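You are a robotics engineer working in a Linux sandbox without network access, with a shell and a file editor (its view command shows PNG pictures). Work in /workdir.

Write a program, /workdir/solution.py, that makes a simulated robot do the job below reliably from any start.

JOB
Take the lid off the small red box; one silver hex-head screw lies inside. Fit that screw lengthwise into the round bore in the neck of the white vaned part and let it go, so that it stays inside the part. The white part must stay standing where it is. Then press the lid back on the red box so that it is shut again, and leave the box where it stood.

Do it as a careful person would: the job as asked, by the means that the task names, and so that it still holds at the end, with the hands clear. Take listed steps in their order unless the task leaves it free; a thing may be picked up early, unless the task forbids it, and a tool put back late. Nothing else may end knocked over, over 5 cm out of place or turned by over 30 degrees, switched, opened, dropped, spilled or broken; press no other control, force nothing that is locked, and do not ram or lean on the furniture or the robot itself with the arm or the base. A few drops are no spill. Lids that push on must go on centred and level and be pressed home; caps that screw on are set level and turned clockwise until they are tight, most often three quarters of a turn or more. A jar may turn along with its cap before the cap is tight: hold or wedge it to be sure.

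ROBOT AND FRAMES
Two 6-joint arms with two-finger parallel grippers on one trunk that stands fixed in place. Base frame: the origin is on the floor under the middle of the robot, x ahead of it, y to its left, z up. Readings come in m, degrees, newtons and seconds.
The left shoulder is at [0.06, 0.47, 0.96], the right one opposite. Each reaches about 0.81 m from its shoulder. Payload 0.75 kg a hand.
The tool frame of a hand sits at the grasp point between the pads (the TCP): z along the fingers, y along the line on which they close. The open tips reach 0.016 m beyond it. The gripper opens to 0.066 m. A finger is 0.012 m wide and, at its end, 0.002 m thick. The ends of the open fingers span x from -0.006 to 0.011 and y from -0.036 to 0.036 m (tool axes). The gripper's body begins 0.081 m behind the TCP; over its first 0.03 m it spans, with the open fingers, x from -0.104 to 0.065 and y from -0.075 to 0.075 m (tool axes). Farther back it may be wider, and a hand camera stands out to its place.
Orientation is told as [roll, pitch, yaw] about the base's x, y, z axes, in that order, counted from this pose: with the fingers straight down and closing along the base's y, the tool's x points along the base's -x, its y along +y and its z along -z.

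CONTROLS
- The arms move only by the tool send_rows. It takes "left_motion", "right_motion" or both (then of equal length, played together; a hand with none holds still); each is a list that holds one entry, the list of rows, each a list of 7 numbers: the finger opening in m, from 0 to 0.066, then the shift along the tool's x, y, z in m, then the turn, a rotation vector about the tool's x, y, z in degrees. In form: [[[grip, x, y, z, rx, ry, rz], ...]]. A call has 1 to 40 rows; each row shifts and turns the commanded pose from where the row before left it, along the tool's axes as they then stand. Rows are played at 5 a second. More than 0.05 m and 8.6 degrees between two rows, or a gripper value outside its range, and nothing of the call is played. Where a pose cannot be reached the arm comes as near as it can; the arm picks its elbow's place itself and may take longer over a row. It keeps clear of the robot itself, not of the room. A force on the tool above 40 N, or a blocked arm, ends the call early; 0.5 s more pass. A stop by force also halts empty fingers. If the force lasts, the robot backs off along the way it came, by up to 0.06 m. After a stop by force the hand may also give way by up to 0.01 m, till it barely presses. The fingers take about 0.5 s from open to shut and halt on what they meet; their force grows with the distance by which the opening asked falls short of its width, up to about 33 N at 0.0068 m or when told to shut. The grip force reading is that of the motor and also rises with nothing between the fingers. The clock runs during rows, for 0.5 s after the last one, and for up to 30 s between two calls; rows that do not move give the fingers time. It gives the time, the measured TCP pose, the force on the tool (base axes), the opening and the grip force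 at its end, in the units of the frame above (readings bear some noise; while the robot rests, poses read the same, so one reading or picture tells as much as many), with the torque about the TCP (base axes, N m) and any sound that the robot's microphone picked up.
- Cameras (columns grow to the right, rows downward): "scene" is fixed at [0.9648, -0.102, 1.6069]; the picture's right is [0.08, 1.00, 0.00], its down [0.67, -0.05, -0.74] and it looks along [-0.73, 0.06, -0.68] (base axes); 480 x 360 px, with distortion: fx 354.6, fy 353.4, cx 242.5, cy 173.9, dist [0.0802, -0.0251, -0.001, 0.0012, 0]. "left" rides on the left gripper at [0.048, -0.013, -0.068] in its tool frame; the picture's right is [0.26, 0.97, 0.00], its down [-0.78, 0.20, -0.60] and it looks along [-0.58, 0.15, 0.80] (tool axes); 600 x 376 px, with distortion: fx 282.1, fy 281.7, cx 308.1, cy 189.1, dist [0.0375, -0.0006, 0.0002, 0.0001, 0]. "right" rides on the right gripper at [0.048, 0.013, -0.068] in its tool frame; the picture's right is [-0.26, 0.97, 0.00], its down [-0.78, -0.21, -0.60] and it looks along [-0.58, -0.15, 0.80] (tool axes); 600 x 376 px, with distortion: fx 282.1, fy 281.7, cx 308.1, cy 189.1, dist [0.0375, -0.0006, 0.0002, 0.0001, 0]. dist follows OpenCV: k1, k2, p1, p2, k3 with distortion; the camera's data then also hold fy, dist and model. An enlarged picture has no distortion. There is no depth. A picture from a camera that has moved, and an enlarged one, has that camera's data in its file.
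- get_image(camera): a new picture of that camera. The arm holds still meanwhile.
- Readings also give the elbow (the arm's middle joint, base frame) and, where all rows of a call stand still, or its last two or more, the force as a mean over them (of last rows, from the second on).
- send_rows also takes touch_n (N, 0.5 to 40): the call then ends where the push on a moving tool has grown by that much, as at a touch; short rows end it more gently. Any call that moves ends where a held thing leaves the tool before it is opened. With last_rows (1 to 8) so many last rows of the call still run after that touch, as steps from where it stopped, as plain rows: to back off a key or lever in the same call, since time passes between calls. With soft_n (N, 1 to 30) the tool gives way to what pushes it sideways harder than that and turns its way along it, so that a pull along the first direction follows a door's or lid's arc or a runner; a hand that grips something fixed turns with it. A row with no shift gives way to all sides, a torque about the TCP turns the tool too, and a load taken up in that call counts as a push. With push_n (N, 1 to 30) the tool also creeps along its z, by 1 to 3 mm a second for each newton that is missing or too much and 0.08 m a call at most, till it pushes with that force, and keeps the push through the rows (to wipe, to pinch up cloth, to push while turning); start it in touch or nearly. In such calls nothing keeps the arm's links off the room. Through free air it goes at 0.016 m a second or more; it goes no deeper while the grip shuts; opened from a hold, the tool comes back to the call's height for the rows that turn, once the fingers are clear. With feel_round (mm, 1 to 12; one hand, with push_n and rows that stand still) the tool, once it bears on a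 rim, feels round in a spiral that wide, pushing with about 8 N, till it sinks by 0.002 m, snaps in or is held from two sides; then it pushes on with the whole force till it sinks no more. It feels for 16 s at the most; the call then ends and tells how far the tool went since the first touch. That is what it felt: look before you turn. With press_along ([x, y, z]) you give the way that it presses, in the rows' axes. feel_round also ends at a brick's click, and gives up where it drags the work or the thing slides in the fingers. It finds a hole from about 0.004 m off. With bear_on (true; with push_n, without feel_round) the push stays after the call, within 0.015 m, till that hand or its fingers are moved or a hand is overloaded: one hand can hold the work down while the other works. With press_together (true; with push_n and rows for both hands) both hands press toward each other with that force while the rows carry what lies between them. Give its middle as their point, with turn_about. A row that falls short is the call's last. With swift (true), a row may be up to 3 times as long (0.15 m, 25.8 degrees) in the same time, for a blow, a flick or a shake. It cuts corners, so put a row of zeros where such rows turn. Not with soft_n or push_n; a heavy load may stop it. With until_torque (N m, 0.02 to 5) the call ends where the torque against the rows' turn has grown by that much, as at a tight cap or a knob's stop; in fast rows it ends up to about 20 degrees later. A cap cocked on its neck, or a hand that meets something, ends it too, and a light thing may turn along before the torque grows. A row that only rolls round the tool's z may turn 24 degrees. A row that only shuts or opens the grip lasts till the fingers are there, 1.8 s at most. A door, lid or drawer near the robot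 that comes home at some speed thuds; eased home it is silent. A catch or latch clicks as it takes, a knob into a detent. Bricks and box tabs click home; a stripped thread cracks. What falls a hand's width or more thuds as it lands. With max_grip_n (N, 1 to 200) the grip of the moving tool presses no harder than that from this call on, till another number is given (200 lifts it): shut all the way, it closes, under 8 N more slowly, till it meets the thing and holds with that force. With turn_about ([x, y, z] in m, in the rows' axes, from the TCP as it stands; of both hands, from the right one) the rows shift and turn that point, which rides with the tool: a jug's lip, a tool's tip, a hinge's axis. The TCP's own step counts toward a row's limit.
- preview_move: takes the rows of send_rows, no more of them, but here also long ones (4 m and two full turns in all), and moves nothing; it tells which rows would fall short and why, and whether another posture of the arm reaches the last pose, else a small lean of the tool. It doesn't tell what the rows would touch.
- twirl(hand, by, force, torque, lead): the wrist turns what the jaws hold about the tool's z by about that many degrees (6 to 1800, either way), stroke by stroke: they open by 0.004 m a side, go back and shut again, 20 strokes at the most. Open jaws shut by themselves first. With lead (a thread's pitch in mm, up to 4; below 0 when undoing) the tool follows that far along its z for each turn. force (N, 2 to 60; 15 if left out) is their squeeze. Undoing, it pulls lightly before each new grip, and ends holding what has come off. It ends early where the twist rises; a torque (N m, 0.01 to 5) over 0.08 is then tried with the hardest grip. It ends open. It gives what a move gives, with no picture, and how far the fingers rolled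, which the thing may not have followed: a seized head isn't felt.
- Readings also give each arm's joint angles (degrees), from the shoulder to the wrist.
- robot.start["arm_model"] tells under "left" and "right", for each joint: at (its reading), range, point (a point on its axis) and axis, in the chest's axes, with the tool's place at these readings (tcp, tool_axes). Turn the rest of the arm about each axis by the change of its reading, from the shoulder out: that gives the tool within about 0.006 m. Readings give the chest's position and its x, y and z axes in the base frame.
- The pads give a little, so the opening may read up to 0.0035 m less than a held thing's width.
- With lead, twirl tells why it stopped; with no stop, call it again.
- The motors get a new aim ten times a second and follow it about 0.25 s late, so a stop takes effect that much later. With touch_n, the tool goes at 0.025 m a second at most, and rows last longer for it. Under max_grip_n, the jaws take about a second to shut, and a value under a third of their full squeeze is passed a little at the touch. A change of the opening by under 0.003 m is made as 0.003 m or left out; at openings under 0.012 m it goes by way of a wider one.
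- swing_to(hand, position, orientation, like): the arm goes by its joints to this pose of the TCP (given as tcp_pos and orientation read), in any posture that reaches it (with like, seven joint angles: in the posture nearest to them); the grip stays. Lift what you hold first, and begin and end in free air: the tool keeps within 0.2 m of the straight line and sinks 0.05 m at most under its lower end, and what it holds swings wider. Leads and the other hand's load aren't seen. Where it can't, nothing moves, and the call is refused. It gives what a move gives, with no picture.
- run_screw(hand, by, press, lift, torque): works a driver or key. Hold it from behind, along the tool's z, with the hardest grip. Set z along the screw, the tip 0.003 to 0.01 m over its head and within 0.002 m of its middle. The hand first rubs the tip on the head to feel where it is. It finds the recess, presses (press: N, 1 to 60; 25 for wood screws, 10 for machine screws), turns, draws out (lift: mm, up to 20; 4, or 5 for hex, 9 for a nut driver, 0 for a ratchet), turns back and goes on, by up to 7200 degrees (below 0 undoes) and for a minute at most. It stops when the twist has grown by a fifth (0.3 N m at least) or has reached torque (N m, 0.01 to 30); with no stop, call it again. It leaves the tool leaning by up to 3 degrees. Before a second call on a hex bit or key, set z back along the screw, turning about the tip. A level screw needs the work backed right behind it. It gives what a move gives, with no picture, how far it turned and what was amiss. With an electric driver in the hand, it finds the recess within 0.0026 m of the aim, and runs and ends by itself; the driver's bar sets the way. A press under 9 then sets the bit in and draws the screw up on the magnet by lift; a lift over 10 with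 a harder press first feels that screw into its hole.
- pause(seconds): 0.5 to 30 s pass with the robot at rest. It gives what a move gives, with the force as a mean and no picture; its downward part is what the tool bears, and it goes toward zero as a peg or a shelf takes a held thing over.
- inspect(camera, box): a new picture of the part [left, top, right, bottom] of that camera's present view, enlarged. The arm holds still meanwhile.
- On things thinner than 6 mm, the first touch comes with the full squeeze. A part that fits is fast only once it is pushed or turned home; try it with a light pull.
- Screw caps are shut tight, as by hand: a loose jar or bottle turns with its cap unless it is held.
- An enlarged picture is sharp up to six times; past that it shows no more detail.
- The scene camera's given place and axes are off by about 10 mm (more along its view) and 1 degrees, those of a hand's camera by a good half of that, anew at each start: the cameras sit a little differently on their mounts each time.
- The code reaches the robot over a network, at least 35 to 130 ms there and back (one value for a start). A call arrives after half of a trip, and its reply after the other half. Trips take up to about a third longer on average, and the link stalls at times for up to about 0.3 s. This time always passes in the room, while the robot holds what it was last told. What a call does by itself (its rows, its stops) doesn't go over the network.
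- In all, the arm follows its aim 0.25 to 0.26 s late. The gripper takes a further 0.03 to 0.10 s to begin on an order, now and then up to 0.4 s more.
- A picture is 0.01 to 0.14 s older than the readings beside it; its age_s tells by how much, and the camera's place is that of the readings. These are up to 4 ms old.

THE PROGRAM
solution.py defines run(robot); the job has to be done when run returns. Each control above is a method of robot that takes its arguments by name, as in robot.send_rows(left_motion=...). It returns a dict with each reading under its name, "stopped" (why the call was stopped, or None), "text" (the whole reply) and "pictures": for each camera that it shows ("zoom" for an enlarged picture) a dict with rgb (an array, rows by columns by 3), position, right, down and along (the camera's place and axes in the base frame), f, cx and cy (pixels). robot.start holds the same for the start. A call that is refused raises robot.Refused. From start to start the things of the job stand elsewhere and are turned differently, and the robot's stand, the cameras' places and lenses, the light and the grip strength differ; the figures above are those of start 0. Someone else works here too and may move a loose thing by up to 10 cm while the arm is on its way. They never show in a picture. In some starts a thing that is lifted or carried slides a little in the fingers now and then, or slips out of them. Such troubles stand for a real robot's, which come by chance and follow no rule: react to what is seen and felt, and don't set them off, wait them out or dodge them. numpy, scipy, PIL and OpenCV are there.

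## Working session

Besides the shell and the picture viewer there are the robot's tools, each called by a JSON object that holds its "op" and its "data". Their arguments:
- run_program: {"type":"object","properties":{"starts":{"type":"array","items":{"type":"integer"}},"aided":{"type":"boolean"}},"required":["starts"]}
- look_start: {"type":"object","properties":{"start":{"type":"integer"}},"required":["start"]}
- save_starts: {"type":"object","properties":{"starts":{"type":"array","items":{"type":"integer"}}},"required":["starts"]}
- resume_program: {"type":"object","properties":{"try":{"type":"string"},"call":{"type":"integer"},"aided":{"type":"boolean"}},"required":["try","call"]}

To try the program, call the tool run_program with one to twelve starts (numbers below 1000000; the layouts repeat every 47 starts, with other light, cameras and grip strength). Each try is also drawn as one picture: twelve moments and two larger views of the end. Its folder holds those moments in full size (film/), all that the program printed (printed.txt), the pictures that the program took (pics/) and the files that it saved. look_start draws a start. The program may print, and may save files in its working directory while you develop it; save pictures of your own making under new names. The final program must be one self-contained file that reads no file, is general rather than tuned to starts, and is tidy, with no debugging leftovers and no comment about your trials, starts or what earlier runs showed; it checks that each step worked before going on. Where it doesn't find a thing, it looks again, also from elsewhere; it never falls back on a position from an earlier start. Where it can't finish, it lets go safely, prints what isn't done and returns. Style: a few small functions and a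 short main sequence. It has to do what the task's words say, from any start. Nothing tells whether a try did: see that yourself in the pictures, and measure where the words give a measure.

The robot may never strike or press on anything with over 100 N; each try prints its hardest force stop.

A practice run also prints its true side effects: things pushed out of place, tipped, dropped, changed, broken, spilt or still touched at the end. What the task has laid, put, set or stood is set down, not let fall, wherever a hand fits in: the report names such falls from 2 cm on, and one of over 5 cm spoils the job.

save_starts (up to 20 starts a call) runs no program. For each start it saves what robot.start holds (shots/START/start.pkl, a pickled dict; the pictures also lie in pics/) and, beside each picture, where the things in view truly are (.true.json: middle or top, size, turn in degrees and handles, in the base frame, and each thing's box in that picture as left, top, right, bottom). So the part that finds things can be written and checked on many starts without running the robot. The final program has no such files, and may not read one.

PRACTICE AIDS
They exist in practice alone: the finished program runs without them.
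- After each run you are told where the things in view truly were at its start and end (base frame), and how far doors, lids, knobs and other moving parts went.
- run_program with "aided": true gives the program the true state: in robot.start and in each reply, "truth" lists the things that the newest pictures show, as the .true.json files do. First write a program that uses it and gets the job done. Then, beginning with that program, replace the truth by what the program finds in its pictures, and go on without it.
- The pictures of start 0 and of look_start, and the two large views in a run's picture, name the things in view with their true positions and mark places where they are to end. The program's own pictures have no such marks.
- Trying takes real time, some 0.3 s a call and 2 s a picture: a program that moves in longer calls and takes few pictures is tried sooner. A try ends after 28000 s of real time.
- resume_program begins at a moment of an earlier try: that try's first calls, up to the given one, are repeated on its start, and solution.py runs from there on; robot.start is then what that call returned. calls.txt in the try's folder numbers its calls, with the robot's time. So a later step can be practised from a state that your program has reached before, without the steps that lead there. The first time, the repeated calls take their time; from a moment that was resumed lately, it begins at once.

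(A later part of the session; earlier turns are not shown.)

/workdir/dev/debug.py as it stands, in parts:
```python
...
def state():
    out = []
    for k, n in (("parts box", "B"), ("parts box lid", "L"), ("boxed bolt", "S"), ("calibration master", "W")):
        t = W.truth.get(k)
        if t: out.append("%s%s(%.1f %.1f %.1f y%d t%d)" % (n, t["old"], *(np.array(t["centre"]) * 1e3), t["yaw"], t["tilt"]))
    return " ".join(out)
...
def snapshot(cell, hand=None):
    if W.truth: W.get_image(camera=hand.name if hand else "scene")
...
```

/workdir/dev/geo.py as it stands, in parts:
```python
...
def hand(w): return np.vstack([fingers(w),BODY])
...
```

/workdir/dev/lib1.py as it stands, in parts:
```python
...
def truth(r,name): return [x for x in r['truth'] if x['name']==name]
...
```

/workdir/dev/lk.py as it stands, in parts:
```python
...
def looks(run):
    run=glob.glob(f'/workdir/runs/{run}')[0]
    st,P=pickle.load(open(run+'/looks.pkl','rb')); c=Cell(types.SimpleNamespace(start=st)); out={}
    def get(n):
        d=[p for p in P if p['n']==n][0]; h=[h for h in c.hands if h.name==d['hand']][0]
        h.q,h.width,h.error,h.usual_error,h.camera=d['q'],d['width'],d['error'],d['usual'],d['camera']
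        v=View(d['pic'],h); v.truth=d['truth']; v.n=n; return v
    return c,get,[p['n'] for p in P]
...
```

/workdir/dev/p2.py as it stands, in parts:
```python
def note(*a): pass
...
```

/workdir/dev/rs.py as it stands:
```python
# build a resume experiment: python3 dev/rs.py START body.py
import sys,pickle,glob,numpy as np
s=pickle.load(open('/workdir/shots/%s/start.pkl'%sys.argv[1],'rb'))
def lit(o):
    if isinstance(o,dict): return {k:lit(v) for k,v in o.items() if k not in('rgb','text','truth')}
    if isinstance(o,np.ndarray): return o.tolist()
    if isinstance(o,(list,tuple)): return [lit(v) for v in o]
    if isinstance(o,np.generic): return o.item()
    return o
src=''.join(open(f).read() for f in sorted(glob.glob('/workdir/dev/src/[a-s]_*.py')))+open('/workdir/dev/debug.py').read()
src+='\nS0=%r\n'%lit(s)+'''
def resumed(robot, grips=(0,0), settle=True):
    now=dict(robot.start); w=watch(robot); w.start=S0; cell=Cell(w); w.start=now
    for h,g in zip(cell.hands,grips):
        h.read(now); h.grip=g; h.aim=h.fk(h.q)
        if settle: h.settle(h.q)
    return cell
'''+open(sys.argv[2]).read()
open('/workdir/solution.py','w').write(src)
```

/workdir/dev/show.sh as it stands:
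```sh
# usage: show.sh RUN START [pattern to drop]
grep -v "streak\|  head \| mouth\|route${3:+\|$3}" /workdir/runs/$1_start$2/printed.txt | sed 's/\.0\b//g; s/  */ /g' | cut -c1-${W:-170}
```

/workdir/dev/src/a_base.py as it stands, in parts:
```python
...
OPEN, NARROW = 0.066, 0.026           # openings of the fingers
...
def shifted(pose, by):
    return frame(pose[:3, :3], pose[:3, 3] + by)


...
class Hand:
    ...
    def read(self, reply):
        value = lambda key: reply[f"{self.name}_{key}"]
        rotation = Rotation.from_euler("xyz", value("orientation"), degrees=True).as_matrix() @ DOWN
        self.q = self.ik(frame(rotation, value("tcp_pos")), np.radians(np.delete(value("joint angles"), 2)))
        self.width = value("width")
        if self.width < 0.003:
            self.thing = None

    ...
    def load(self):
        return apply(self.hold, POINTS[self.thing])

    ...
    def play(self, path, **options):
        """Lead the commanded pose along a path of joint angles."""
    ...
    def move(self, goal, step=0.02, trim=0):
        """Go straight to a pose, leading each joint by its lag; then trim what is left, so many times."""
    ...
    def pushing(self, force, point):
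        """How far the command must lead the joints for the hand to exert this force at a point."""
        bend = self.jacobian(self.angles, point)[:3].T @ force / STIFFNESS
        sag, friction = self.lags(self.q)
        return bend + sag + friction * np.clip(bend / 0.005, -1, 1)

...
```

```bash
cd /workdir && W=190 bash dev/show.sh 110 27 "done clear\|^ *[0-9]* *B(" | head -90
```

```text
 44 calibrated 10 1.05 [-2. -0.5 0.6 4.6 0.2 -2. ] [-0.1 -0.2 0.2 0.6 -0.5 -1.4]
 44 done survey B(545 -50 802 y-90 t0) L~(545 -50 835 y-90 t0) W(430 162 860 y73 t0)
 44 carry right [-30. 0.] -20
 49 located box right [-4.6 -2.6] -0.3 [-0. -0.2 0.2 0.6 0.6 -0.1] ('off', array([-1.9, -0. ]))
 56 gripped lid 0.0488 B(547 -49 803 y-89 t0) L(547 -49 835 y-89 t0) W(430 162 860 y73 t0)
 64 plan left [ 31.8 37.4 111.2 -33.9 -42.3 108. ] 70
 69 located box left [4.4 3.8] 0.6 [ 0.1 -0.2 0.2 0.1 0.7 -0.1] ('off', array([1.1, 4.3]))
 76 gripped lid 0.0488 B(523 -47 803 y-110 t0) L(523 -47 836 y-110 t0) W(430 162 860 y73 t0)
 79 located box right [-1. -1.3] -0.3 [ 0. 0.6 0.1 0.2 -0.4 0.4] ('off', array([-1., 3.]))
 85 pry from B(524 -48 814 y-109 t0) L(524 -48 847 y-109 t0) W(430 162 860 y73 t0)
 86 pry 5 0 4 [ 1.1 3.8 -3.3] B(525 -48 815 y-109 t1) L(525 -48 847 y-109 t1) W(43
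 87 pry 8 0 4 [ 6.4 2.6 -0.8] B(529 -44 815 y-109 t1) L(529 -44 848 y-109 t1) W(43
 TEXT 88 heard: pop
 88 pry 9 0 4 [15.7 4.1 4.6] B(533 -39 802 y-114 t0) L(526 -47 848 y-109 t0) W(43
 91 lifted B(533 -39 802 y-114 t0) L(524 -50 878 y-110 t1) W(430 162 860 y73 t0)
 96 laid lid [-120. -0.] B(533 -39 802 y-114 t0) L(406 -43 790 y-110 t0) W(430 162 860 y73 t0)
 99 done take_lid_off B(533 -39 802 y-114 t0) L(405 -42 790 y-111 t0) W(430 162 860 y73 t0)
103 screw True [ 0.4 12.6] 2.2 B(533 -39 802 y-114 t0) L(405 -42 790 y-111 t0) S(538 -27 793 y-110 t0) W(430 162 860 y73 t0)
106 located box right [3.5 0.9] 0.2 [ 0. 0.3 0. 0.3 -0.3 0. ] ('off', array([-0.4, 3.7]))
113 at screw right -0.015872588470355033 0.28 [-1.1 -0.8 0.3] B(532 -40 802 y-114 t0) L(405 -42 790 y-111 t0) S(537 -28 793 y-110 t0) W(430 162 860 y73 t0)
115 gripped screw 0.0084 B(532 -40 802 y-114 t0) L(405 -42 790 y-111 t0) S(536 -27 793 y-113 t2) W(430 162 860 y73 t0)
124 over bore 0.028 B(532 -40 802 y-114 t0) L(405 -42 790 y-111 t0) S(429 164 981 y21 t89) W(430 162 860 y73 t0)
126 in bore 0.0084 [-0.9 -0.1 -2.7] B(532 -40 802 y-114 t0) L(405 -42 790 y-111 t0) S(428 163 939 y24 t89) W(430 162 860 y73 t0)
 TEXT 128 heard: thud
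128 released 0.0264 B(532 -40 802 y-114 t0) L(405 -42 790 y-111 t0) S(430 162 834 y-165 t93) W(430 162 860 y73 t0)
129 released 0 B(532 -40 802 y-114 t0) L(405 -42 790 y-111 t0) S(430 162 834 y-168 t94) W(430 162 860 y73 t0)
133 clutter [7, 0, 0, 0]
133 done fit_screw B(532 -40 802 y-114 t0) L(405 -42 790 y-111 t0) S~(430 162 834 y-168 t94) W(430 162 860 y73 t0)
139 located box left [ 2.8 -2.7] 0.4 [ 0. 0.2 -0. -0. -0.3 0.1] ('off', array([3.4, 2. ]))
143 located lid left [ 6. -9.2] -1.4 [-0. 0.4 -0.2 -0.8 -0.7 0.2] ('off', array([ 6.6, -2.8]))
150 gripped lid 0.0488 B(532 -40 802 y-114 t0) L(403 -44 790 y-111 t0) S~(430 162 834 y-168 t94) W(430 162 860 y73 t0)
153 held lid [-2.1 -0. -3.3] [ 0.8 -0.1 -0.2] [0.1 0.1 0.3]
156 over box [-1.3 -0.1 1.2] B(532 -40 802 y-114 t0) L(529 -38 838 y-114 t0) S~(430
158 press 5 B(533 -40 802 y-115 t0) L(529 -38 835 y-114 t0) S~(430
159 press 9 B(532 -39 802 y-114 t0) L(528 -37 835 y-114 t0) S~(430
160 press 13 B(531 -38 802 y-114 t0) L(527 -36 835 y-114 t0) S~(430
162 over box [0.1 0.1 5.1] B(529 -36 802 y-114 t0) L(532 -39 842 y-114 t1) S~(430
164 press 5 B(529 -35 802 y-114 t0) L(531 -38 835 y-114 t0) S~(430
165 press 9 B(528 -35 802 y-114 t0) L(530 -37 835 y-114 t0) S~(430
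166 press 13 B(527 -34 802 y-114 t0) L(530 -37 835 y-113 t0) S~(430
170 over box [ 0.4 -0.8 11.3] B(527 -33 802 y-114 t0) L(528 -38 848 y-114 t2) S~(430
172 press 5 B(525 -32 802 y-114 t0) L(527 -35 835 y-113 t0) S~(430
173 press 9 B(525 -32 802 y-114 t0) L(527 -35 835 y-113 t0) S~(430
174 press 13 B(525 -31 802 y-113 t0) L(527 -35 835 y-113 t0) S~(430
178 over box [-0.1 -0.2 7.1] B(524 -31 802 y-113 t0) L(531 -37 844 y-114 t1) S~(430
180 press 5 B(523 -31 802 y-114 t0) L(530 -35 835 y-114 t0) S~(430
181 press 9 B(523 -30 802 y-113 t0) L(530 -34 835 y-114 t0) S~(430
182 press 13 B(522 -29 802 y-113 t0) L(529 -33 835 y-114 t0) S~(430
186 over box [ 0.4 -0. 8.1] B(521 -28 802 y-113 t0) L(530 -41 845 y-114 t1) S~(430
188 press 5 B(521 -28 802 y-113 t0) L(528 -41 835 y-114 t0) S~(430
189 press 9 B(521 -28 802 y-113 t0) L(528 -40 835 y-114 t0) S~(430
190 press 13 B(521 -28 802 y-113 t0) L(527 -40 835 y-113 t0) S~(430
194 over box [-1.1 -0.5 3.3] B(520 -26 802 y-113 t0) L(534 -41 840 y-114 t1) S~(430
196 press 5 B(521 -26 802 y-113 t0) L(536 -40 835 y-114 t0) S~(430
197 press 9 B(521 -26 802 y-113 t0) L(536 -39 835 y-114 t0) S~(430
198 press 13 B(520 -25 802 y-113 t0) L(535 -39 835 y-114 t0) S~(430
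202 over box [0. 0.7 5.9] B(520 -25 802 y-113 t0) L(526 -36 843 y-114 t0) S~(430
204 press 5 B(519 -23 802 y-113 t0) L(525 -34 835 y-113 t0) S~(430
205 press 9 B(519 -23 802 y-113 t0) L(525 -34 835 y-113 t0) S~(430
206 press 13 B(519 -23 802 y-113 t0) L(525 -34 835 y-113 t0) S~(430
210 over box [0.9 1. 3.5] B(518 -22 802 y-113 t0) L(535 -36 840 y-114 t1) S~(430
212 press 5 B(518 -22 802 y-113 t0) L(533 -38 835 y-114 t0) S~(430
213 press 9 B(517 -21 802 y-113 t0) L(532 -37 835 y-114 t0) S~(430
214 press 13 B(517 -21 802 y-113 t0) L(531 -36 835 y-114 t0) S~(430
218 over box [-0.5 0.1 1.4] B(517 -21 802 y-113 t0) L(531 -42 838 y-114 t1) S~(430
220 press 5 B(516 -20 802 y-113 t0) L(530 -39 835 y-114 t1) S~(430
221 press 9 B(516 -20 802 y-113 t0) L(529 -39 835 y-114 t0) S~(430
222 press 13 B(516 -20 802 y-113 t0) L(529 -39 835 y-114 t0) S~(430
226 over box [ 0.7 -3. 10.7] B(515 -20 802 y-113 t0) L(530 -38 848 y-114 t2) S~(430
228 press 5 B(515 -19 802 y-113 t0) L(530 -35 835 y-114 t1) S~(430
229 press 9 B(515 -19 802 y-113 t0) L(530 -35 835 y-114 t0) S~(430
230 press 13 B(515 -19 802 y-113 t0) L(529 -35 835 y-114 t0) S~(430
234 over box [-1.4 5.4 -1.9] B(516 -15 802 y-111 t0) L(525 -34 835 y-114 t1) S~(430
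236 press 5 B(516 -14 802 y-111 t0) L(526 -40 835 y-114 t0) S~(430
237 press 9 B(515 -13 802 y-111 t0) L(525 -39 835 y-114 t0) S~(430
238 press 13 B(515 -13 802 y-111 t0) L(524 -39 835 y-114 t0) S~(430
put_lid_on: the lid did not snap on
244 laid lid [-140. -20.] B(514 -12 802 y-111 t0) L(391 -58 791 y-84 t1) S~(430 162 834 y-168 t94) W(430 162 860 y73 t0)
254 located box left [-16.4 29.5] 2.4 [ 0. 0.3 0. -0.7 -0.2 -0.2] ('off', array([5. , 3.5]))
259 located lid left [-2.6 0.8] 0 [-0. -0.1 0.1 0.4 0.2 -0.1] ('off', array([0.9, 1.8]))
266 gripped lid 0.0488 B(514 -12 802 y-111 t0) L(391 -57 790 y-83 t0) S~(430 162 834 y-168 t94) W(430 162 860 y73 t0)
269 held lid [ 1.4 -0.1 -2. ] [0. 0.6 0.9] [0.1 0.1 0.2]
272 over box [ 0.3 -1.9 6.5] B(514 -12 802 y-111 t0) L(515 -13 844 y-111 t1) S~(430
274 press 5 B(514 -11 802 y-111 t0) L(514 -11 836 y-112 t0) S~(430
 TEXT 275 heard: snap
275 press 9 B(514 -10 802 y-111 t0) L(514 -10 835 y-111 t0) S~(430
278 done put_lid_on B(513 -9 802 y-111 t0) L(513 -9 835 y-111 t0) S~(430 162 834 y-168 t94) W(430 162 860 y73 t0)
283 located box left [-1.4 1.3] 0.1 [-0. 0.2 -0. -0.3 -0.3 -0.1] ('off', array([4.6, 1.7]))
285 caution 0.6 no hand can carry the box
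285 caution 0.3 no hand can carry the box
```

```bash
cd /workdir && for r in runs/109_start{0,1,3,6} runs/110_start{0,1,4,6}; do echo $r; grep -h " plan \|pry\|heard: pop" $r/printed.txt | sed 's/\.0\b//g; s/  */ /g' | cut -c1-110; done; cat dev/h.py | head -80
```

```text
runs/109_start0
 46 plan left [ 37.8 46.6 89.6 -76. -49.4 135.5] 70
 62 pry from B(432 73 811 y-90 t0) L(432 73 844 y-90 t0) W(367 327 860 y79 t0)
 63 pry 5 0 4 [ 0.9 -1.8 0.8] B(433 74 811 y-90 t0) L(433 74 844 y-90 t0) W(367 
 64 pry 8 0 4 [ 3.3 -3.1 2.7] B(435 76 812 y-90 t0) L(435 76 844 y-90 t0) W(367 
 TEXT 65 heard: pop
 65 pry 9 0 4 [12.2 1.2 6.9] B(436 81 802 y-90 t0) L(432 74 845 y-90 t0) W(367 
runs/109_start1
 46 plan right [ 56.2 38.6 100.3 -13.1 -21.3 -35.3] 62
 63 pry from B(383 -110 812 y-90 t0) L(383 -110 844 y-90 t0) W(433 131 860 y160 t0)
 64 pry 5 0 4 [-0.7 -0.3 -1.6] B(383 -110 812 y-90 t0) L(383 -110 845 y-90 t0) W(43
 65 pry 8 0 4 [3.2 2.1 2.2] B(386 -113 812 y-90 t0) L(386 -113 845 y-90 t0) W(43
 TEXT 66 heard: pop
 66 pry 9 0 4 [8.8 3.3 7.3] B(387 -115 802 y-87 t0) L(387 -114 848 y-90 t1) W(43
runs/109_start3
 62 plan right [ 67.9 59.4 56.3 -78.5 22.7 45.1] 62
 82 pry from B(426 -225 803 y-70 t1) L(426 -225 836 y-70 t1) W(512 6 860 y-34 t0)
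 83 pry 5 0 4 [2.3 2.4 2.9] B(428 -227 804 y-70 t1) L(428 -227 837 y-70 t1) W(51
 84 pry 8 0 4 [4.5 2.5 5.2] B(430 -229 804 y-70 t1) L(430 -228 837 y-70 t1) W(51
 TEXT 85 heard: pop
 85 pry 9 0 4 [6.3 2.3 6.7] B(431 -230 803 y-69 t0) L(430 -229 838 y-70 t1) W(51
runs/109_start6
 64 plan right [ 55.8 34.1 114.3 20.9 -35.6 56.1] 66
 86 pry from B(438 -20 816 y-71 t1) L(437 -21 849 y-71 t1) W(465 121 860 y-125 t0)
 87 pry 5 0 4 [ 0.9 -0. 2.1] B(437 -20 816 y-71 t1) L(437 -20 849 y-71 t1) W(465.
 88 pry 8 0 4 [4.4 1.8 3.5] B(439 -22 817 y-71 t1) L(439 -22 849 y-71 t1) W(465.
 89 pry 9 0 4 [10.3 4. 8. ] B(444 -26 817 y-72 t1) L(443 -26 850 y-72 t1) W(465.
 TEXT 90 heard: pop
 90 pry 9 0 3 [18.5 3.4 14.7] B(447 -34 802 y-65 t0) L(442 -24 852 y-71 t1) W(465.
runs/110_start0
 43 plan left [ 37.8 46.6 89.6 -76. -49.4 135.6] 70
 61 pry from B(433 73 811 y-90 t1) L(433 73 844 y-90 t1) W(367 327 860 y79 t0)
 62 pry 5 0 4 [ 1.9 -3. 2.9] B(435 75 811 y-90 t1) L(434 75 844 y-90 t1) W(367 
 TEXT 63 heard: pop
 63 pry 8 0 4 [11.1 -0.7 9.1] B(437 82 802 y-88 t0) L(433 74 845 y-90 t1) W(367 
runs/110_start1
 45 plan right [ 56.3 38.5 100.6 -13.2 -21.4 -35.3] 62
 63 pry from B(384 -110 811 y-90 t0) L(384 -110 844 y-90 t0) W(433 131 860 y160 t0)
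 64 pry 5 0 4 [ 0.7 -1.1 -1.4] B(384 -110 811 y-90 t0) L(384 -110 844 y-90 t0) W(43
 TEXT 65 heard: pop
 65 pry 8 0 4 [5.9 1. 3.1] B(386 -115 802 y-88 t0) L(385 -111 845 y-90 t0) W(43
runs/110_start4
 60 plan right [ 46.7 38.9 107.4 -33.9 -40. -70.8] 70
 80 plan right [ 46.8 38.8 107.7 -33.7 -40.1 -71. ] 70
 98 pry from B(430 -61 807 y-70 t0) L(430 -61 840 y-70 t0) W(535 323 860 y28 t0)
 99 pry 5 0 4 [ 1. -0.6 -1. ] B(430 -61 808 y-70 t0) L(430 -61 841 y-70 t0) W(535.
100 pry 8 0 4 [ 5. -0.2 1.3] B(432 -63 809 y-70 t0) L(432 -63 841 y-70 t0) W(535.
101 pry 9 0 4 [10.3 1.9 5.1] B(436 -67 809 y-70 t1) L(436 -67 842 y-70 t1) W(535.
 TEXT 102 heard: pop
102 pry 9 0 3 [17.9 1.2 10.8] B(438 -71 802 y-70 t0) L(433 -64 843 y-70 t0) W(535.
runs/110_start6
 45 plan left [ 31.6 36.6 113.3 -56.3 -50.1 116.3] 70
 65 pry from B(432 -26 808 y-90 t0) L(432 -26 841 y-90 t0) W(465 121 860 y-125 t0)
 66 pry 5 0 4 [ 1.1 0.6 -1.9] B(435 -24 808 y-90 t0) L(435 -24 841 y-90 t0) W(465.
 TEXT 67 heard: pop
 67 pry 8 0 4 [ 8.5 7.3 -2.5] B(434 -17 802 y-94 t0) L(431 -27 842 y-91 t0) W(465.
def tr(k): return np.array(W.truth[k]["centre"])
def reseat(cell, A):
    for _ in range(4):
        if cell.shut: break
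        A.move(shifted(A.pose, (0.842 - tr("parts box lid")[2]) * Z), 0.005)
        for _ in range(2):
            yaw = W.truth["parts box"]["yaw"] - W.truth["parts box lid"]["yaw"]
            A.move(shifted(frame(turn(Z, yaw) @ A.pose[:3, :3], A.pose[:3, 3]), (tr("parts box") - tr("parts box lid")) * [1, 1, 0]), 0.004, trim=2)
        A.move(shifted(A.pose, (0.835 - tr("parts box lid")[2]) * Z), 0.004); rest = A.q
        for force in (5, 10):
            if not cell.shut: A.play([rest + A.pushing(-force * Z, A.pose[:3, 3])] * 2)
        note("reseat", cell.shut, state())
def harness(robot, trials, strategy):
    robot = watch(robot); cell = Cell(robot)
    for hand in cell.hands: hand.settle(hand.posture(home(hand)))
    survey(cell)
    if opening_plan(cell, cell.box) is None: carry_box(cell, working_place(cell))
    A, grip, push0, inward0 = opening_plan(cell, cell.box); B = cell.other(A)
    take_handle(cell, A, "box", grip); base = A.pose; end = -inward0[1]
    check_part(cell, B, B.posture(cell.box @ push0))
    locate(cell, B, "box", (cell.box @ push0)[:3, :3], 0.22); t0 = tr("parts box"); box0 = cell.box
    inward = box0[:3, :3] @ inward0; last = None
    for lean, roll, width, height, extra in trials:
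        B.jaws(width); found = None
        for lift, skew in product((0.003, 0.012, 0.022), (0, 15, -15, 28, -28)):
            R = pointing(-90 * end + skew, lean, roll); low = -np.sign(R[2, 1]) * width / 2 * R[:, 1]
            p = box0 @ tip_at(R, -inward0 * (BOX[1] + 0.003) + (height + lift) * Z - low)
            if cell.posture(B, p, width, 0.008) is not None and cell.posture(B, shifted(p, -0.03 * inward), width, 0.008) is not None:
                found = p; break
        if found is None: print("RESULT infeasible", lean, roll, width); continue
        try:
            A.move(shifted(base, lift * Z), 0.005)
            if last != (lean, roll, width): travel(cell, B, B.posture(shifted(p, -0.03 * inward + 0.01 * Z)))
            last = (lean, roll, width)
            p = shifted(p, (tr("parts box") - t0) * [1, 1, 0] + (tr("parts box")[2] - 0.8025 - lift) * Z)
            B.move(shifted(p, -0.012 * inward), trim=1); B.move(p, 0.005, trim=1)
            apart = lambda: apply(B.pose, TIP) - apply(A.pose, TIP)
            start, log = apart(), []
            def step(tag, force, shift=(0, 0, 0), rot=None):
                if not cell.shut: return
                d = np.array(shift) @ np.array([inward, np.cross(Z, inward), Z]) / 1000
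                ends = [shifted(B.aim, d * k) for k in (0.5, 1)]
                if rot is not None: ends = [e @ frame(position=TIP) @ frame(turn(rot[0], rot[1] * k)) @ frame(position=-TIP) for e, k in zip(ends, (0.5, 1))]
                B.play([B.ik(e, B.q) for e in ends], push_n=force, press_along=(B.aim[:3, :3].T @ inward).tolist())
                step.force = force
                log.append("%s:%.1f/%.1f" % (tag, (apart() - start)[2] * 1e3, (apart() - start) @ inward * 1e3))
            step.inward, step.start = inward, start
            strategy(cell, A, B, step, extra, log)
            print("RESULT", lean, roll, width, extra, "sk", skew, "li", lift, "POP" if not cell.shut else "none", *log)
            B.aim = B.fk(B.q + B.pushing(step.force * inward, apply(B.pose, TIP))); B.grip = width
            was = cell.shut; B.move(shifted(p, -0.025 * inward), 0.01); B.settle(B.q)
            if was and not cell.shut: print("RESULT pop in retreat")
        except Trouble as e:
            print("RESULT trouble", lean, roll, e); B.settle(B.q); B.move(shifted(B.pose, -0.03 * inward), 0.01); A.settle(A.q); last = None
        if W.truth["parts box lid"]["tilt"] > 2 and cell.shut:
            A.settle(A.q); A.move(shifted(base, (tr("parts box") - t0) * [1, 1, 0]), 0.005, trim=1); A.jaws(OPEN)
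            A.move(shifted(base, (tr("parts box") - t0) * [1, 1, 0]), 0.005, trim=1); A.relax(); A.jaws(0)
        reseat(cell, A)
        if not cell.shut or A.width < 0.04: return
```

```bash
cd /workdir && for r in runs/110_start{0,1,4,6}; do echo $r; grep -h "gripped screw\|over bore\|in bore\|at screw\|^ *[0-9]* screw\|left the tool\|^[a-z_]*:" $r/printed.txt | sed 's/\.0\b//g; s/  */ /g; s/L~*([^)]*)//' | cut -c1-170; done; sed -n 226,236p runs/110_start20/calls.txt | cut -c1-200
```

```text
runs/110_start0
 76 screw True [-0.1 13.9] -1.5 B(437 82 802 y-88 t0)  S(437 96 793 y-89 t0) W(367 327 860 y79 t0)
 88 at screw left 0.019637464784174635 0.14 [-0.8 -0.1 -0.9] B(437 82 802 y-88 t0)  S(437 96 793 y-89 t0) W(367 327 860 y79 t0)
 90 gripped screw 0.0182 B(437 82 802 y-88 t0)  S(437 96 793 y-87 t1) W(367 327 860 y79 t0)
 97 over bore 0.028 B(437 82 802 y-88 t0)  S(369 326 982 y-133 t74) W(367 327 860 y79 t0)
 98 in bore 0.0182 [ 0.4 -0.2 0.2] B(437 82 802 y-88 t0)  S(369 325 942 y-133 t74) W(367 327 860 y79 t0)
runs/110_start1
 78 screw True [ 1.3 16.5] -4.6 B(386 -115 802 y-88 t0)  S(386 -97 793 y-90 t0) W(433 131 860 y160 t0)
 88 at screw right -0.014420926803375943 0.14 [1.3 0.7 1.8] B(386 -114 802 y-88 t0)  S(386 -97 793 y-90 t0) W(433 131 860 y160 t0)
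 90 gripped screw 0.0085 B(387 -114 802 y-89 t0)  S(387 -96 793 y-93 t1) W(433 131 860 y160 t0)
 98 over bore 0.028 B(387 -114 802 y-89 t0)  S(433 134 977 y69 t80) W(450 145 860 y155 t0)
100 in bore 0.0095 [-0.1 0.5 16.3] B(387 -114 802 y-89 t0)  S(433 134 970 y73 t79) W(450 145 860 y155 t0)
fit_screw: the screw did not enter the bore
fit_screw: the white part has been moved
124 over bore 0.028 B(387 -114 802 y-89 t0)  S(449 153 995 y60 t87) W(450 145 860 y155 t0)
126 in bore 0.0085 [-0.6 -0.4 -2.9] B(387 -114 802 y-89 t0)  S(450 150 952 y59 t87) W(450 145 860 y155 t0)
runs/110_start4
take_lid_off: the white part has been moved
115 screw True [0.8 3.8] 1 B(438 -71 802 y-70 t0)  S(436 -67 793 y-68 t0) W(535 323 860 y28 t0)
124 at screw left 0.023872588470355036 -0.28 [ 0.1 0.5 -1.7] B(437 -71 802 y-69 t0)  S(436 -66 793 y-68 t0) W(535 323 860 y28 t0)
126 gripped screw 0.0184 B(440 -69 802 y-69 t0)  S(437 -66 793 y-68 t0) W(535 323 860 y28 t0)
135 over bore 0.028 B(440 -69 802 y-69 t0)  S(531 324 980 y3 t97) W(535 323 860 y28 t0)
137 in bore 0.0158 [ 0.1 -0.7 -0.5] B(440 -69 802 y-69 t0)  S(533 323 940 y3 t97) W(535 323 860 y28 t0)
runs/110_start6
 82 screw True [0.4 9.8] -0.5 B(434 -17 802 y-94 t0)  S(435 -6 793 y-93 t0) W(465 121 860 y-125 t0)
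 95 at screw right 0.019637464784174635 0.14 [-0.7 -2.1 -1.4] B(435 -17 802 y-94 t0)  S(435 -7 793 y-93 t0) W(465 121 860 y-125 t0)
 97 gripped screw 0.0183 B(434 -17 802 y-94 t0)  S(436 -7 793 y-96 t0) W(465 121 860 y-125 t0)
106 over bore 0.028 B(434 -17 802 y-94 t0)  S(466 125 982 y-109 t78) W(465 121 860 y-125 t0)
108 in bore 0.0183 [-0.9 0.3 -2.3] B(434 -17 802 y-94 t0)  S(464 126 941 y-109 t78) W(465 121 860 y-125 t0)
226 521.9 s send_rows
227 522.6 s send_rows
228 525.0 s send_rows
229 525.8 s send_rows
230 526.5 s send_rows
231 527.3 s send_rows
232 528.2 s send_rows
233 530.2 s send_rows
234 532.0 s send_rows
235 532.8 s swing_to
236 533.6 s swing_to
```

```bash
cd /workdir && cat > dev/mkres.py <<'E'
# python3 dev/mkres.py RUN START N body.py : resume experiment with the calibration that the run had at look N
import sys,pickle,subprocess,numpy as np
run,s,n,body=sys.argv[1:5]
st,P=pickle.load(open(f'/workdir/runs/{run}_start{s}/looks.pkl','rb'))
cal={}
for p in P:
    if p['n']<=int(n): cal[p['hand']]=(p['error'].tolist(),p['usual'].tolist(),p['camera'].tolist())
open('/tmp/body.py','w').write('CAL=%r\n'%cal+'''
def calibrated(robot,grips):
    cell=resumed(robot,grips)
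    for h in cell.hands: h.error,h.usual_error,h.camera=map(np.array,CAL[h.name])
    return cell
'''+open(body).read())
subprocess.run(['python3','/workdir/dev/rs.py',s,'/tmp/body.py'])
E
cat > dev/x3.py <<'E'
def run(robot):
    cell=calibrated(robot,(0,OPEN)); hand=cell.hands[0]; hand.thing="lid"
    hand.move(shifted(hand.pose,0.004*Z)); snapshot(cell,hand)
    tr=lambda k:np.array(W.truth[k]["centre"])
    off=tr("parts box")+[0.006,0.006,0.0328]-tr("parts box lid"); goal=shifted(hand.pose,off)
    hand.move(shifted(goal,0.005*Z),trim=1); hand.move(shifted(goal,-0.003*Z),0.004)
    goal=shifted(goal,(hand.pose-goal)[2,3]*Z); note("start",(hand.pose-goal)[:3,3]*1e3,state()[:64])
    dice=np.random.default_rng(1)
    for name,up,trim,down,gain in (("S0",.005,2,0,0),("S1",.008,0,.002,0),("ILC",.008,0,.002,1),("ILC15",.015,0,.002,1),("ILC.7",.006,0,.003,.7)):
        bias=np.zeros(3)
        for k in range(3):
            target=shifted(goal,np.r_[dice.uniform(-.002,.002,2),0])
            for j in range(3 if gain else 1):
                aim=shifted(target,-bias)
                hand.move(shifted(aim,up*Z),0.008,trim=trim); a=(hand.pose-target)[:3,3]*1e3
                hand.move(shifted(aim,-down*Z),0.004); miss=(hand.pose-target)[:3,3]; bias=bias+gain*miss*[1,1,0]
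                note(name,k,j,"hover",a,"land",miss*1e3,"true",(tr("parts box lid")-tr("parts box"))*1e3,tr("parts box")[:2]*1e3)
            rest,landed,b0=hand.q,hand.pose,tr("parts box")
            for force in (5,9,13): hand.play([rest+hand.pushing(-force*Z,goal[:3,3])]*2)
            note("    pressed",(hand.pose-landed)[:3,3]*1e3,"box",(tr("parts box")-b0)*1e3,"true",(tr("parts box lid")-tr("parts box"))*1e3)
            b0=tr("parts box"); hand.move(shifted(hand.pose,0.005*Z),0.005); note("    lifted box",(tr("parts box")-b0)*1e3)
            goal=shifted(goal,(tr("parts box")+[0.006,0.006,0]-tr("parts box lid")+(hand.pose-goal)[:3,3])*[1,1,0])
E
python3 dev/mkres.py 110 27 153 dev/x3.py; python3 - <<'E'
import pickle
st,P=pickle.load(open('/workdir/runs/110_start27/looks.pkl','rb')); print(P[-1]['truth']['parts box'])
E
```

```text
{'name': 'parts box', 'centre': [0.513, -0.009, 0.802], 'size': [0.11, 0.075, 0.045], 'yaw': -111.0, 'tilt': 0, 'foot_top_z': [0.78, 0.825], 'old': ''}
```

{"op": "resume_program", "data": {"try": "110_start27", "call": 153, "aided": true}}

```text
start 27: the program ran to its end; ended at 545 s after 139 calls; force stops 0; side effects: red box/cap is still touched; picture: runs/111_start27/film.png
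truly, at the start (base frame, m): parts box middle [0.545, -0.05, 0.802], turned -90.0 degrees; calibration master middle [0.43, 0.162, 0.86], turned 73.0 degrees; parts box lid middle [0.545, -0.05, 0.835], turned -90.0 degrees; data plug middle [0.65, 0.276, 1.226], turned -120.0 degrees
truly, at the end (base frame, m): parts box middle [0.512, -0.015, 0.802], turned -108.0 degrees; calibration master middle [0.43, 0.162, 0.86], turned 73.0 degrees; parts box lid middle [0.518, -0.007, 0.843], turned -114.0 degrees; swirler casting middle [0.67, 0.005, 0.86], turned -170.0 degrees; swirler casting middle [0.66, -0.135, 0.86], turned 170.0 degrees; blue component rack middle [0.835, -0.185, 0.83], turned -90.0 degrees; swirler casting middle [0.835, -0.308, 0.864], turned 180.0 degrees

 73 ILC 2 1 hover [-1.2 -1.7  6.9] land [-0.1 -0.9 -1.3] true [ 3.  6. 33.] [520. -21.]
 75 ILC 2 2 hover [ 0.7 -1.  11.5] land [-0.3 -0.7 -1.6] true [ 3.  6. 33.] [520. -21.]
 78     pressed [-1.2  1.5 -0.2] box [-1.  1.  0.] true [ 3.  6. 33.]
 79     lifted box [-1.  0.  0.]
 81 ILC15 0 0 hover [ 0.4 -0.8 19. ] land [ 0.   0.7 -1.5] true [ 4.  5. 33.] [519. -20.]
 83 ILC15 0 1 hover [ 0.2 -2.3 19.4] land [-0.3 -1.  -1.8] true [ 4.  4. 33.] [518. -20.]
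 85 ILC15 0 2 hover [ 1.2 -0.4 18.7] land [ 0.6  0.3 -1.5] true [ 4.  5. 33.] [519. -20.]
 88     pressed [-1.3  1.4 -0.6] box [-1.  1.  0.] true [ 4.  6. 33.]
 89     lifted box [-2.  2.  0.]
 91 ILC15 1 0 hover [ 1.3 -0.3 22.5] land [ 0.6  0.9 -1.5] true [ 7.  7. 33.] [517. -18.]
 93 ILC15 1 1 hover [-0.1 -2.  17.6] land [-2.7 -1.5 -1.7] true [ 5.  5. 33.] [516. -18.]
 95 ILC15 1 2 hover [ 2.6  1.6 17.3] land [ 1.2 -0.  -1.4] true [ 8.  7. 33.] [517. -19.]
 98     pressed [-0.8  1.5 -0.7] box [-1.  1.  0.] true [ 8.  8. 33.]
 99     lifted box [-1.  1.  0.]
101 ILC15 2 0 hover [ 1.3 -0.3 16.1] land [ 2.4  1.2 -1.7] true [ 9. 10. 33.] [515. -17.]
103 ILC15 2 1 hover [-1.5 -1.6 17.9] land [-0.6 -0.2 -1.7] true [ 5.  9. 33.] [516. -18.]
105 ILC15 2 2 hover [-0.6 -1.  16.8] land [-0.7 -0.4 -1.8] true [ 5.  9. 33.] [516. -18.]
108     pressed [-1.5  1.6 -0.3] box [-1.  1.  0.] true [ 4. 10. 33.]
109     lifted box [-1.  1.  0.]
111 ILC.7 0 0 hover [-0.6  0.3  7.4] land [ 0.6  0.7 -2. ] true [ 8.  7. 33.] [514. -16.]
113 ILC.7 0 1 hover [ 0.4 -1.3  8.9] land [-0.1 -0.3 -1.9] true [ 8.  7. 33.] [514. -17.]
115 ILC.7 0 2 hover [ 2.6 -1.6  6.1] land [ 0.5 -0.9 -1.1] true [ 9.  6. 34.] [514. -17.]
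118     pressed [-1.6  2.  -1. ] box [-1.  2.  0.] true [ 8.  6. 33.]
119     lifted box [0. 0. 0.]
121 ILC.7 1 0 hover [-0.3  0.   6.1] land [ 0.1 -2.  -1.8] true [ 6.  4. 33.] [514. -16.]
123 ILC.7 1 1 hover [0.3 1.6 7. ] land [-0.4  0.3 -2. ] true [ 5.  7. 33.] [514. -17.]
125 ILC.7 1 2 hover [ 0.4  3.  10.9] land [-0.4  1.5 -1.9] true [ 5.  8. 33.] [514. -17.]
128     pressed [-1.6  1.4 -0.3] box [-1.  1.  0.] true [ 5.  9. 33.]
129     lifted box [-1.  1.  0.]
131 ILC.7 2 0 hover [0.2 1.1 7.2] land [ 0.6  1.2 -2.1] true [ 5. 10. 33.] [512. -15.]
133 ILC.7 2 1 hover [ 0.5 -0.4  7.9] land [-0.8 -0.6 -1.6] true [ 3.  9. 33.] [513. -16.]
135 ILC.7 2 2 hover [1.8 2.1 7.9] land [ 1.   0.5 -2.1] true [ 6. 10. 33.] [512. -16.]
138     pressed [-0.2  0.5 -0.2] box [0. 1. 0.] true [ 6.  9. 33.]
139     lifted box [0. 0. 0.]
```

```bash
cd /workdir && head -42 runs/111_start27/printed.txt | sed 's/  */ /g'
```

```text
 7 start [0.1 1.3 0. ] B(532.0 -40.0 802.0 y-114 t0) L(538.0 -33.0 836.0 y-114 t1) W(43
 11 S0 0 0 hover [ 2.2 -6.5 13.4] land [-1. 0.8 -0.7] true [ 6. 5. 34.] [531. -36.]
 14 pressed [-1.7 2. -0.9] box [-1. 2. 0.] true [ 5. 5. 33.]
 15 lifted box [-2. 2. 0.]
 19 S0 1 0 hover [-0.1 -0.3 4.3] land [1.8 2.2 2.8] true [ 7. 10. 37.] [528. -32.]
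 22 pressed [-2.7 2.7 -4.5] box [0. 0. 0.] true [ 4. 13. 33.]
 23 lifted box [0. 0. 0.]
 27 S0 2 0 hover [0.2 0.3 1.3] land [-1.1 0.3 -0.9] true [ 5. 7. 34.] [528. -32.]
 30 pressed [-2. 3.1 -0.9] box [-2. 3. 0.] true [ 4. 7. 33.]
 31 lifted box [-1. 0. 0.]
 33 S1 0 0 hover [ 0.4 -0.4 8.9] land [ 0.2 0.4 -0.9] true [ 8. 6. 34.] [525. -29.]
 36 pressed [-1.5 1.8 -1. ] box [-1. 2. 0.] true [ 7. 6. 33.]
 37 lifted box [0. 0. 0.]
 39 S1 1 0 hover [ 0.1 -3.2 14.4] land [ 1.1 -1.4 -1.7] true [ 6. 4. 33.] [525. -28.]
 42 pressed [-1.1 1.9 -0.2] box [-1. 2. 0.] true [ 6. 4. 33.]
 43 lifted box [0. 0. 0.]
 45 S1 2 0 hover [0.2 0.8 8.8] land [ 1. 0.2 -1.1] true [ 8. 6. 33.] [524. -25.]
 48 pressed [-0.9 1.9 -0.5] box [-2. 2. 0.] true [ 9. 6. 33.]
 49 lifted box [0. 0. 0.]
 51 ILC 0 0 hover [-0.2 -0.5 10.3] land [-0.1 0.6 -1.4] true [ 4. 9. 33.] [523. -24.]
 53 ILC 0 1 hover [-0.2 0.6 10.6] land [ 2.4 -1.6 2.8] true [ 7. 7. 37.] [523. -24.]
 55 ILC 0 2 hover [-4.4 1.3 10. ] land [-1.6 0.4 -1.3] true [ 4. 8. 33.] [522. -23.]
 58 pressed [-1.2 1. -0.6] box [-2. 1. 0.] true [ 4. 8. 33.]
 59 lifted box [0. 1. 0.]
 61 ILC 1 0 hover [-1.4 1.1 9. ] land [ 0.8 1.1 -0.9] true [ 6. 7. 34.] [520. -21.]
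 63 ILC 1 1 hover [-2.2 0.1 11.4] land [-2.5 1.4 -1.2] true [ 2. 8. 33.] [521. -22.]
 65 ILC 1 2 hover [-0.2 -0.5 6.2] land [ 1.8 -2.6 -0.9] true [ 6. 5. 34.] [521. -23.]
 68 pressed [-1.3 1.6 -0.8] box [-2. 2. 0.] true [ 7. 5. 33.]
 69 lifted box [0. 1. 0.]
 71 ILC 2 0 hover [-1.4 0. 10.2] land [-0.5 2.2 -1.8] true [ 4. 9. 33.] [519. -21.]
 73 ILC 2 1 hover [-1.2 -1.7 6.9] land [-0.1 -0.9 -1.3] true [ 3. 6. 33.] [520. -21.]
 75 ILC 2 2 hover [ 0.7 -1. 11.5] land [-0.3 -0.7 -1.6] true [ 3. 6. 33.] [520. -21.]
 78 pressed [-1.2 1.5 -0.2] box [-1. 1. 0.] true [ 3. 6. 33.]
 79 lifted box [-1. 0. 0.]
 81 ILC15 0 0 hover [ 0.4 -0.8 19. ] land [ 0. 0.7 -1.5] true [ 4. 5. 33.] [519. -20.]
 83 ILC15 0 1 hover [ 0.2 -2.3 19.4] land [-0.3 -1. -1.8] true [ 4. 4. 33.] [518. -20.]
 85 ILC15 0 2 hover [ 1.2 -0.4 18.7] land [ 0.6 0.3 -1.5] true [ 4. 5. 33.] [519. -20.]
 88 pressed [-1.3 1.4 -0.6] box [-1. 1. 0.] true [ 4. 6. 33.]
 89 lifted box [-2. 2. 0.]
 91 ILC15 1 0 hover [ 1.3 -0.3 22.5] land [ 0.6 0.9 -1.5] true [ 7. 7. 33.] [517. -18.]
 93 ILC15 1 1 hover [-0.1 -2. 17.6] land [-2.7 -1.5 -1.7] true [ 5. 5. 33.] [516. -18.]
 95 ILC15 1 2 hover [ 2.6 1.6 17.3] land [ 1.2 -0. -1.4] true [ 8. 7. 33.] [517. -19.]
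```

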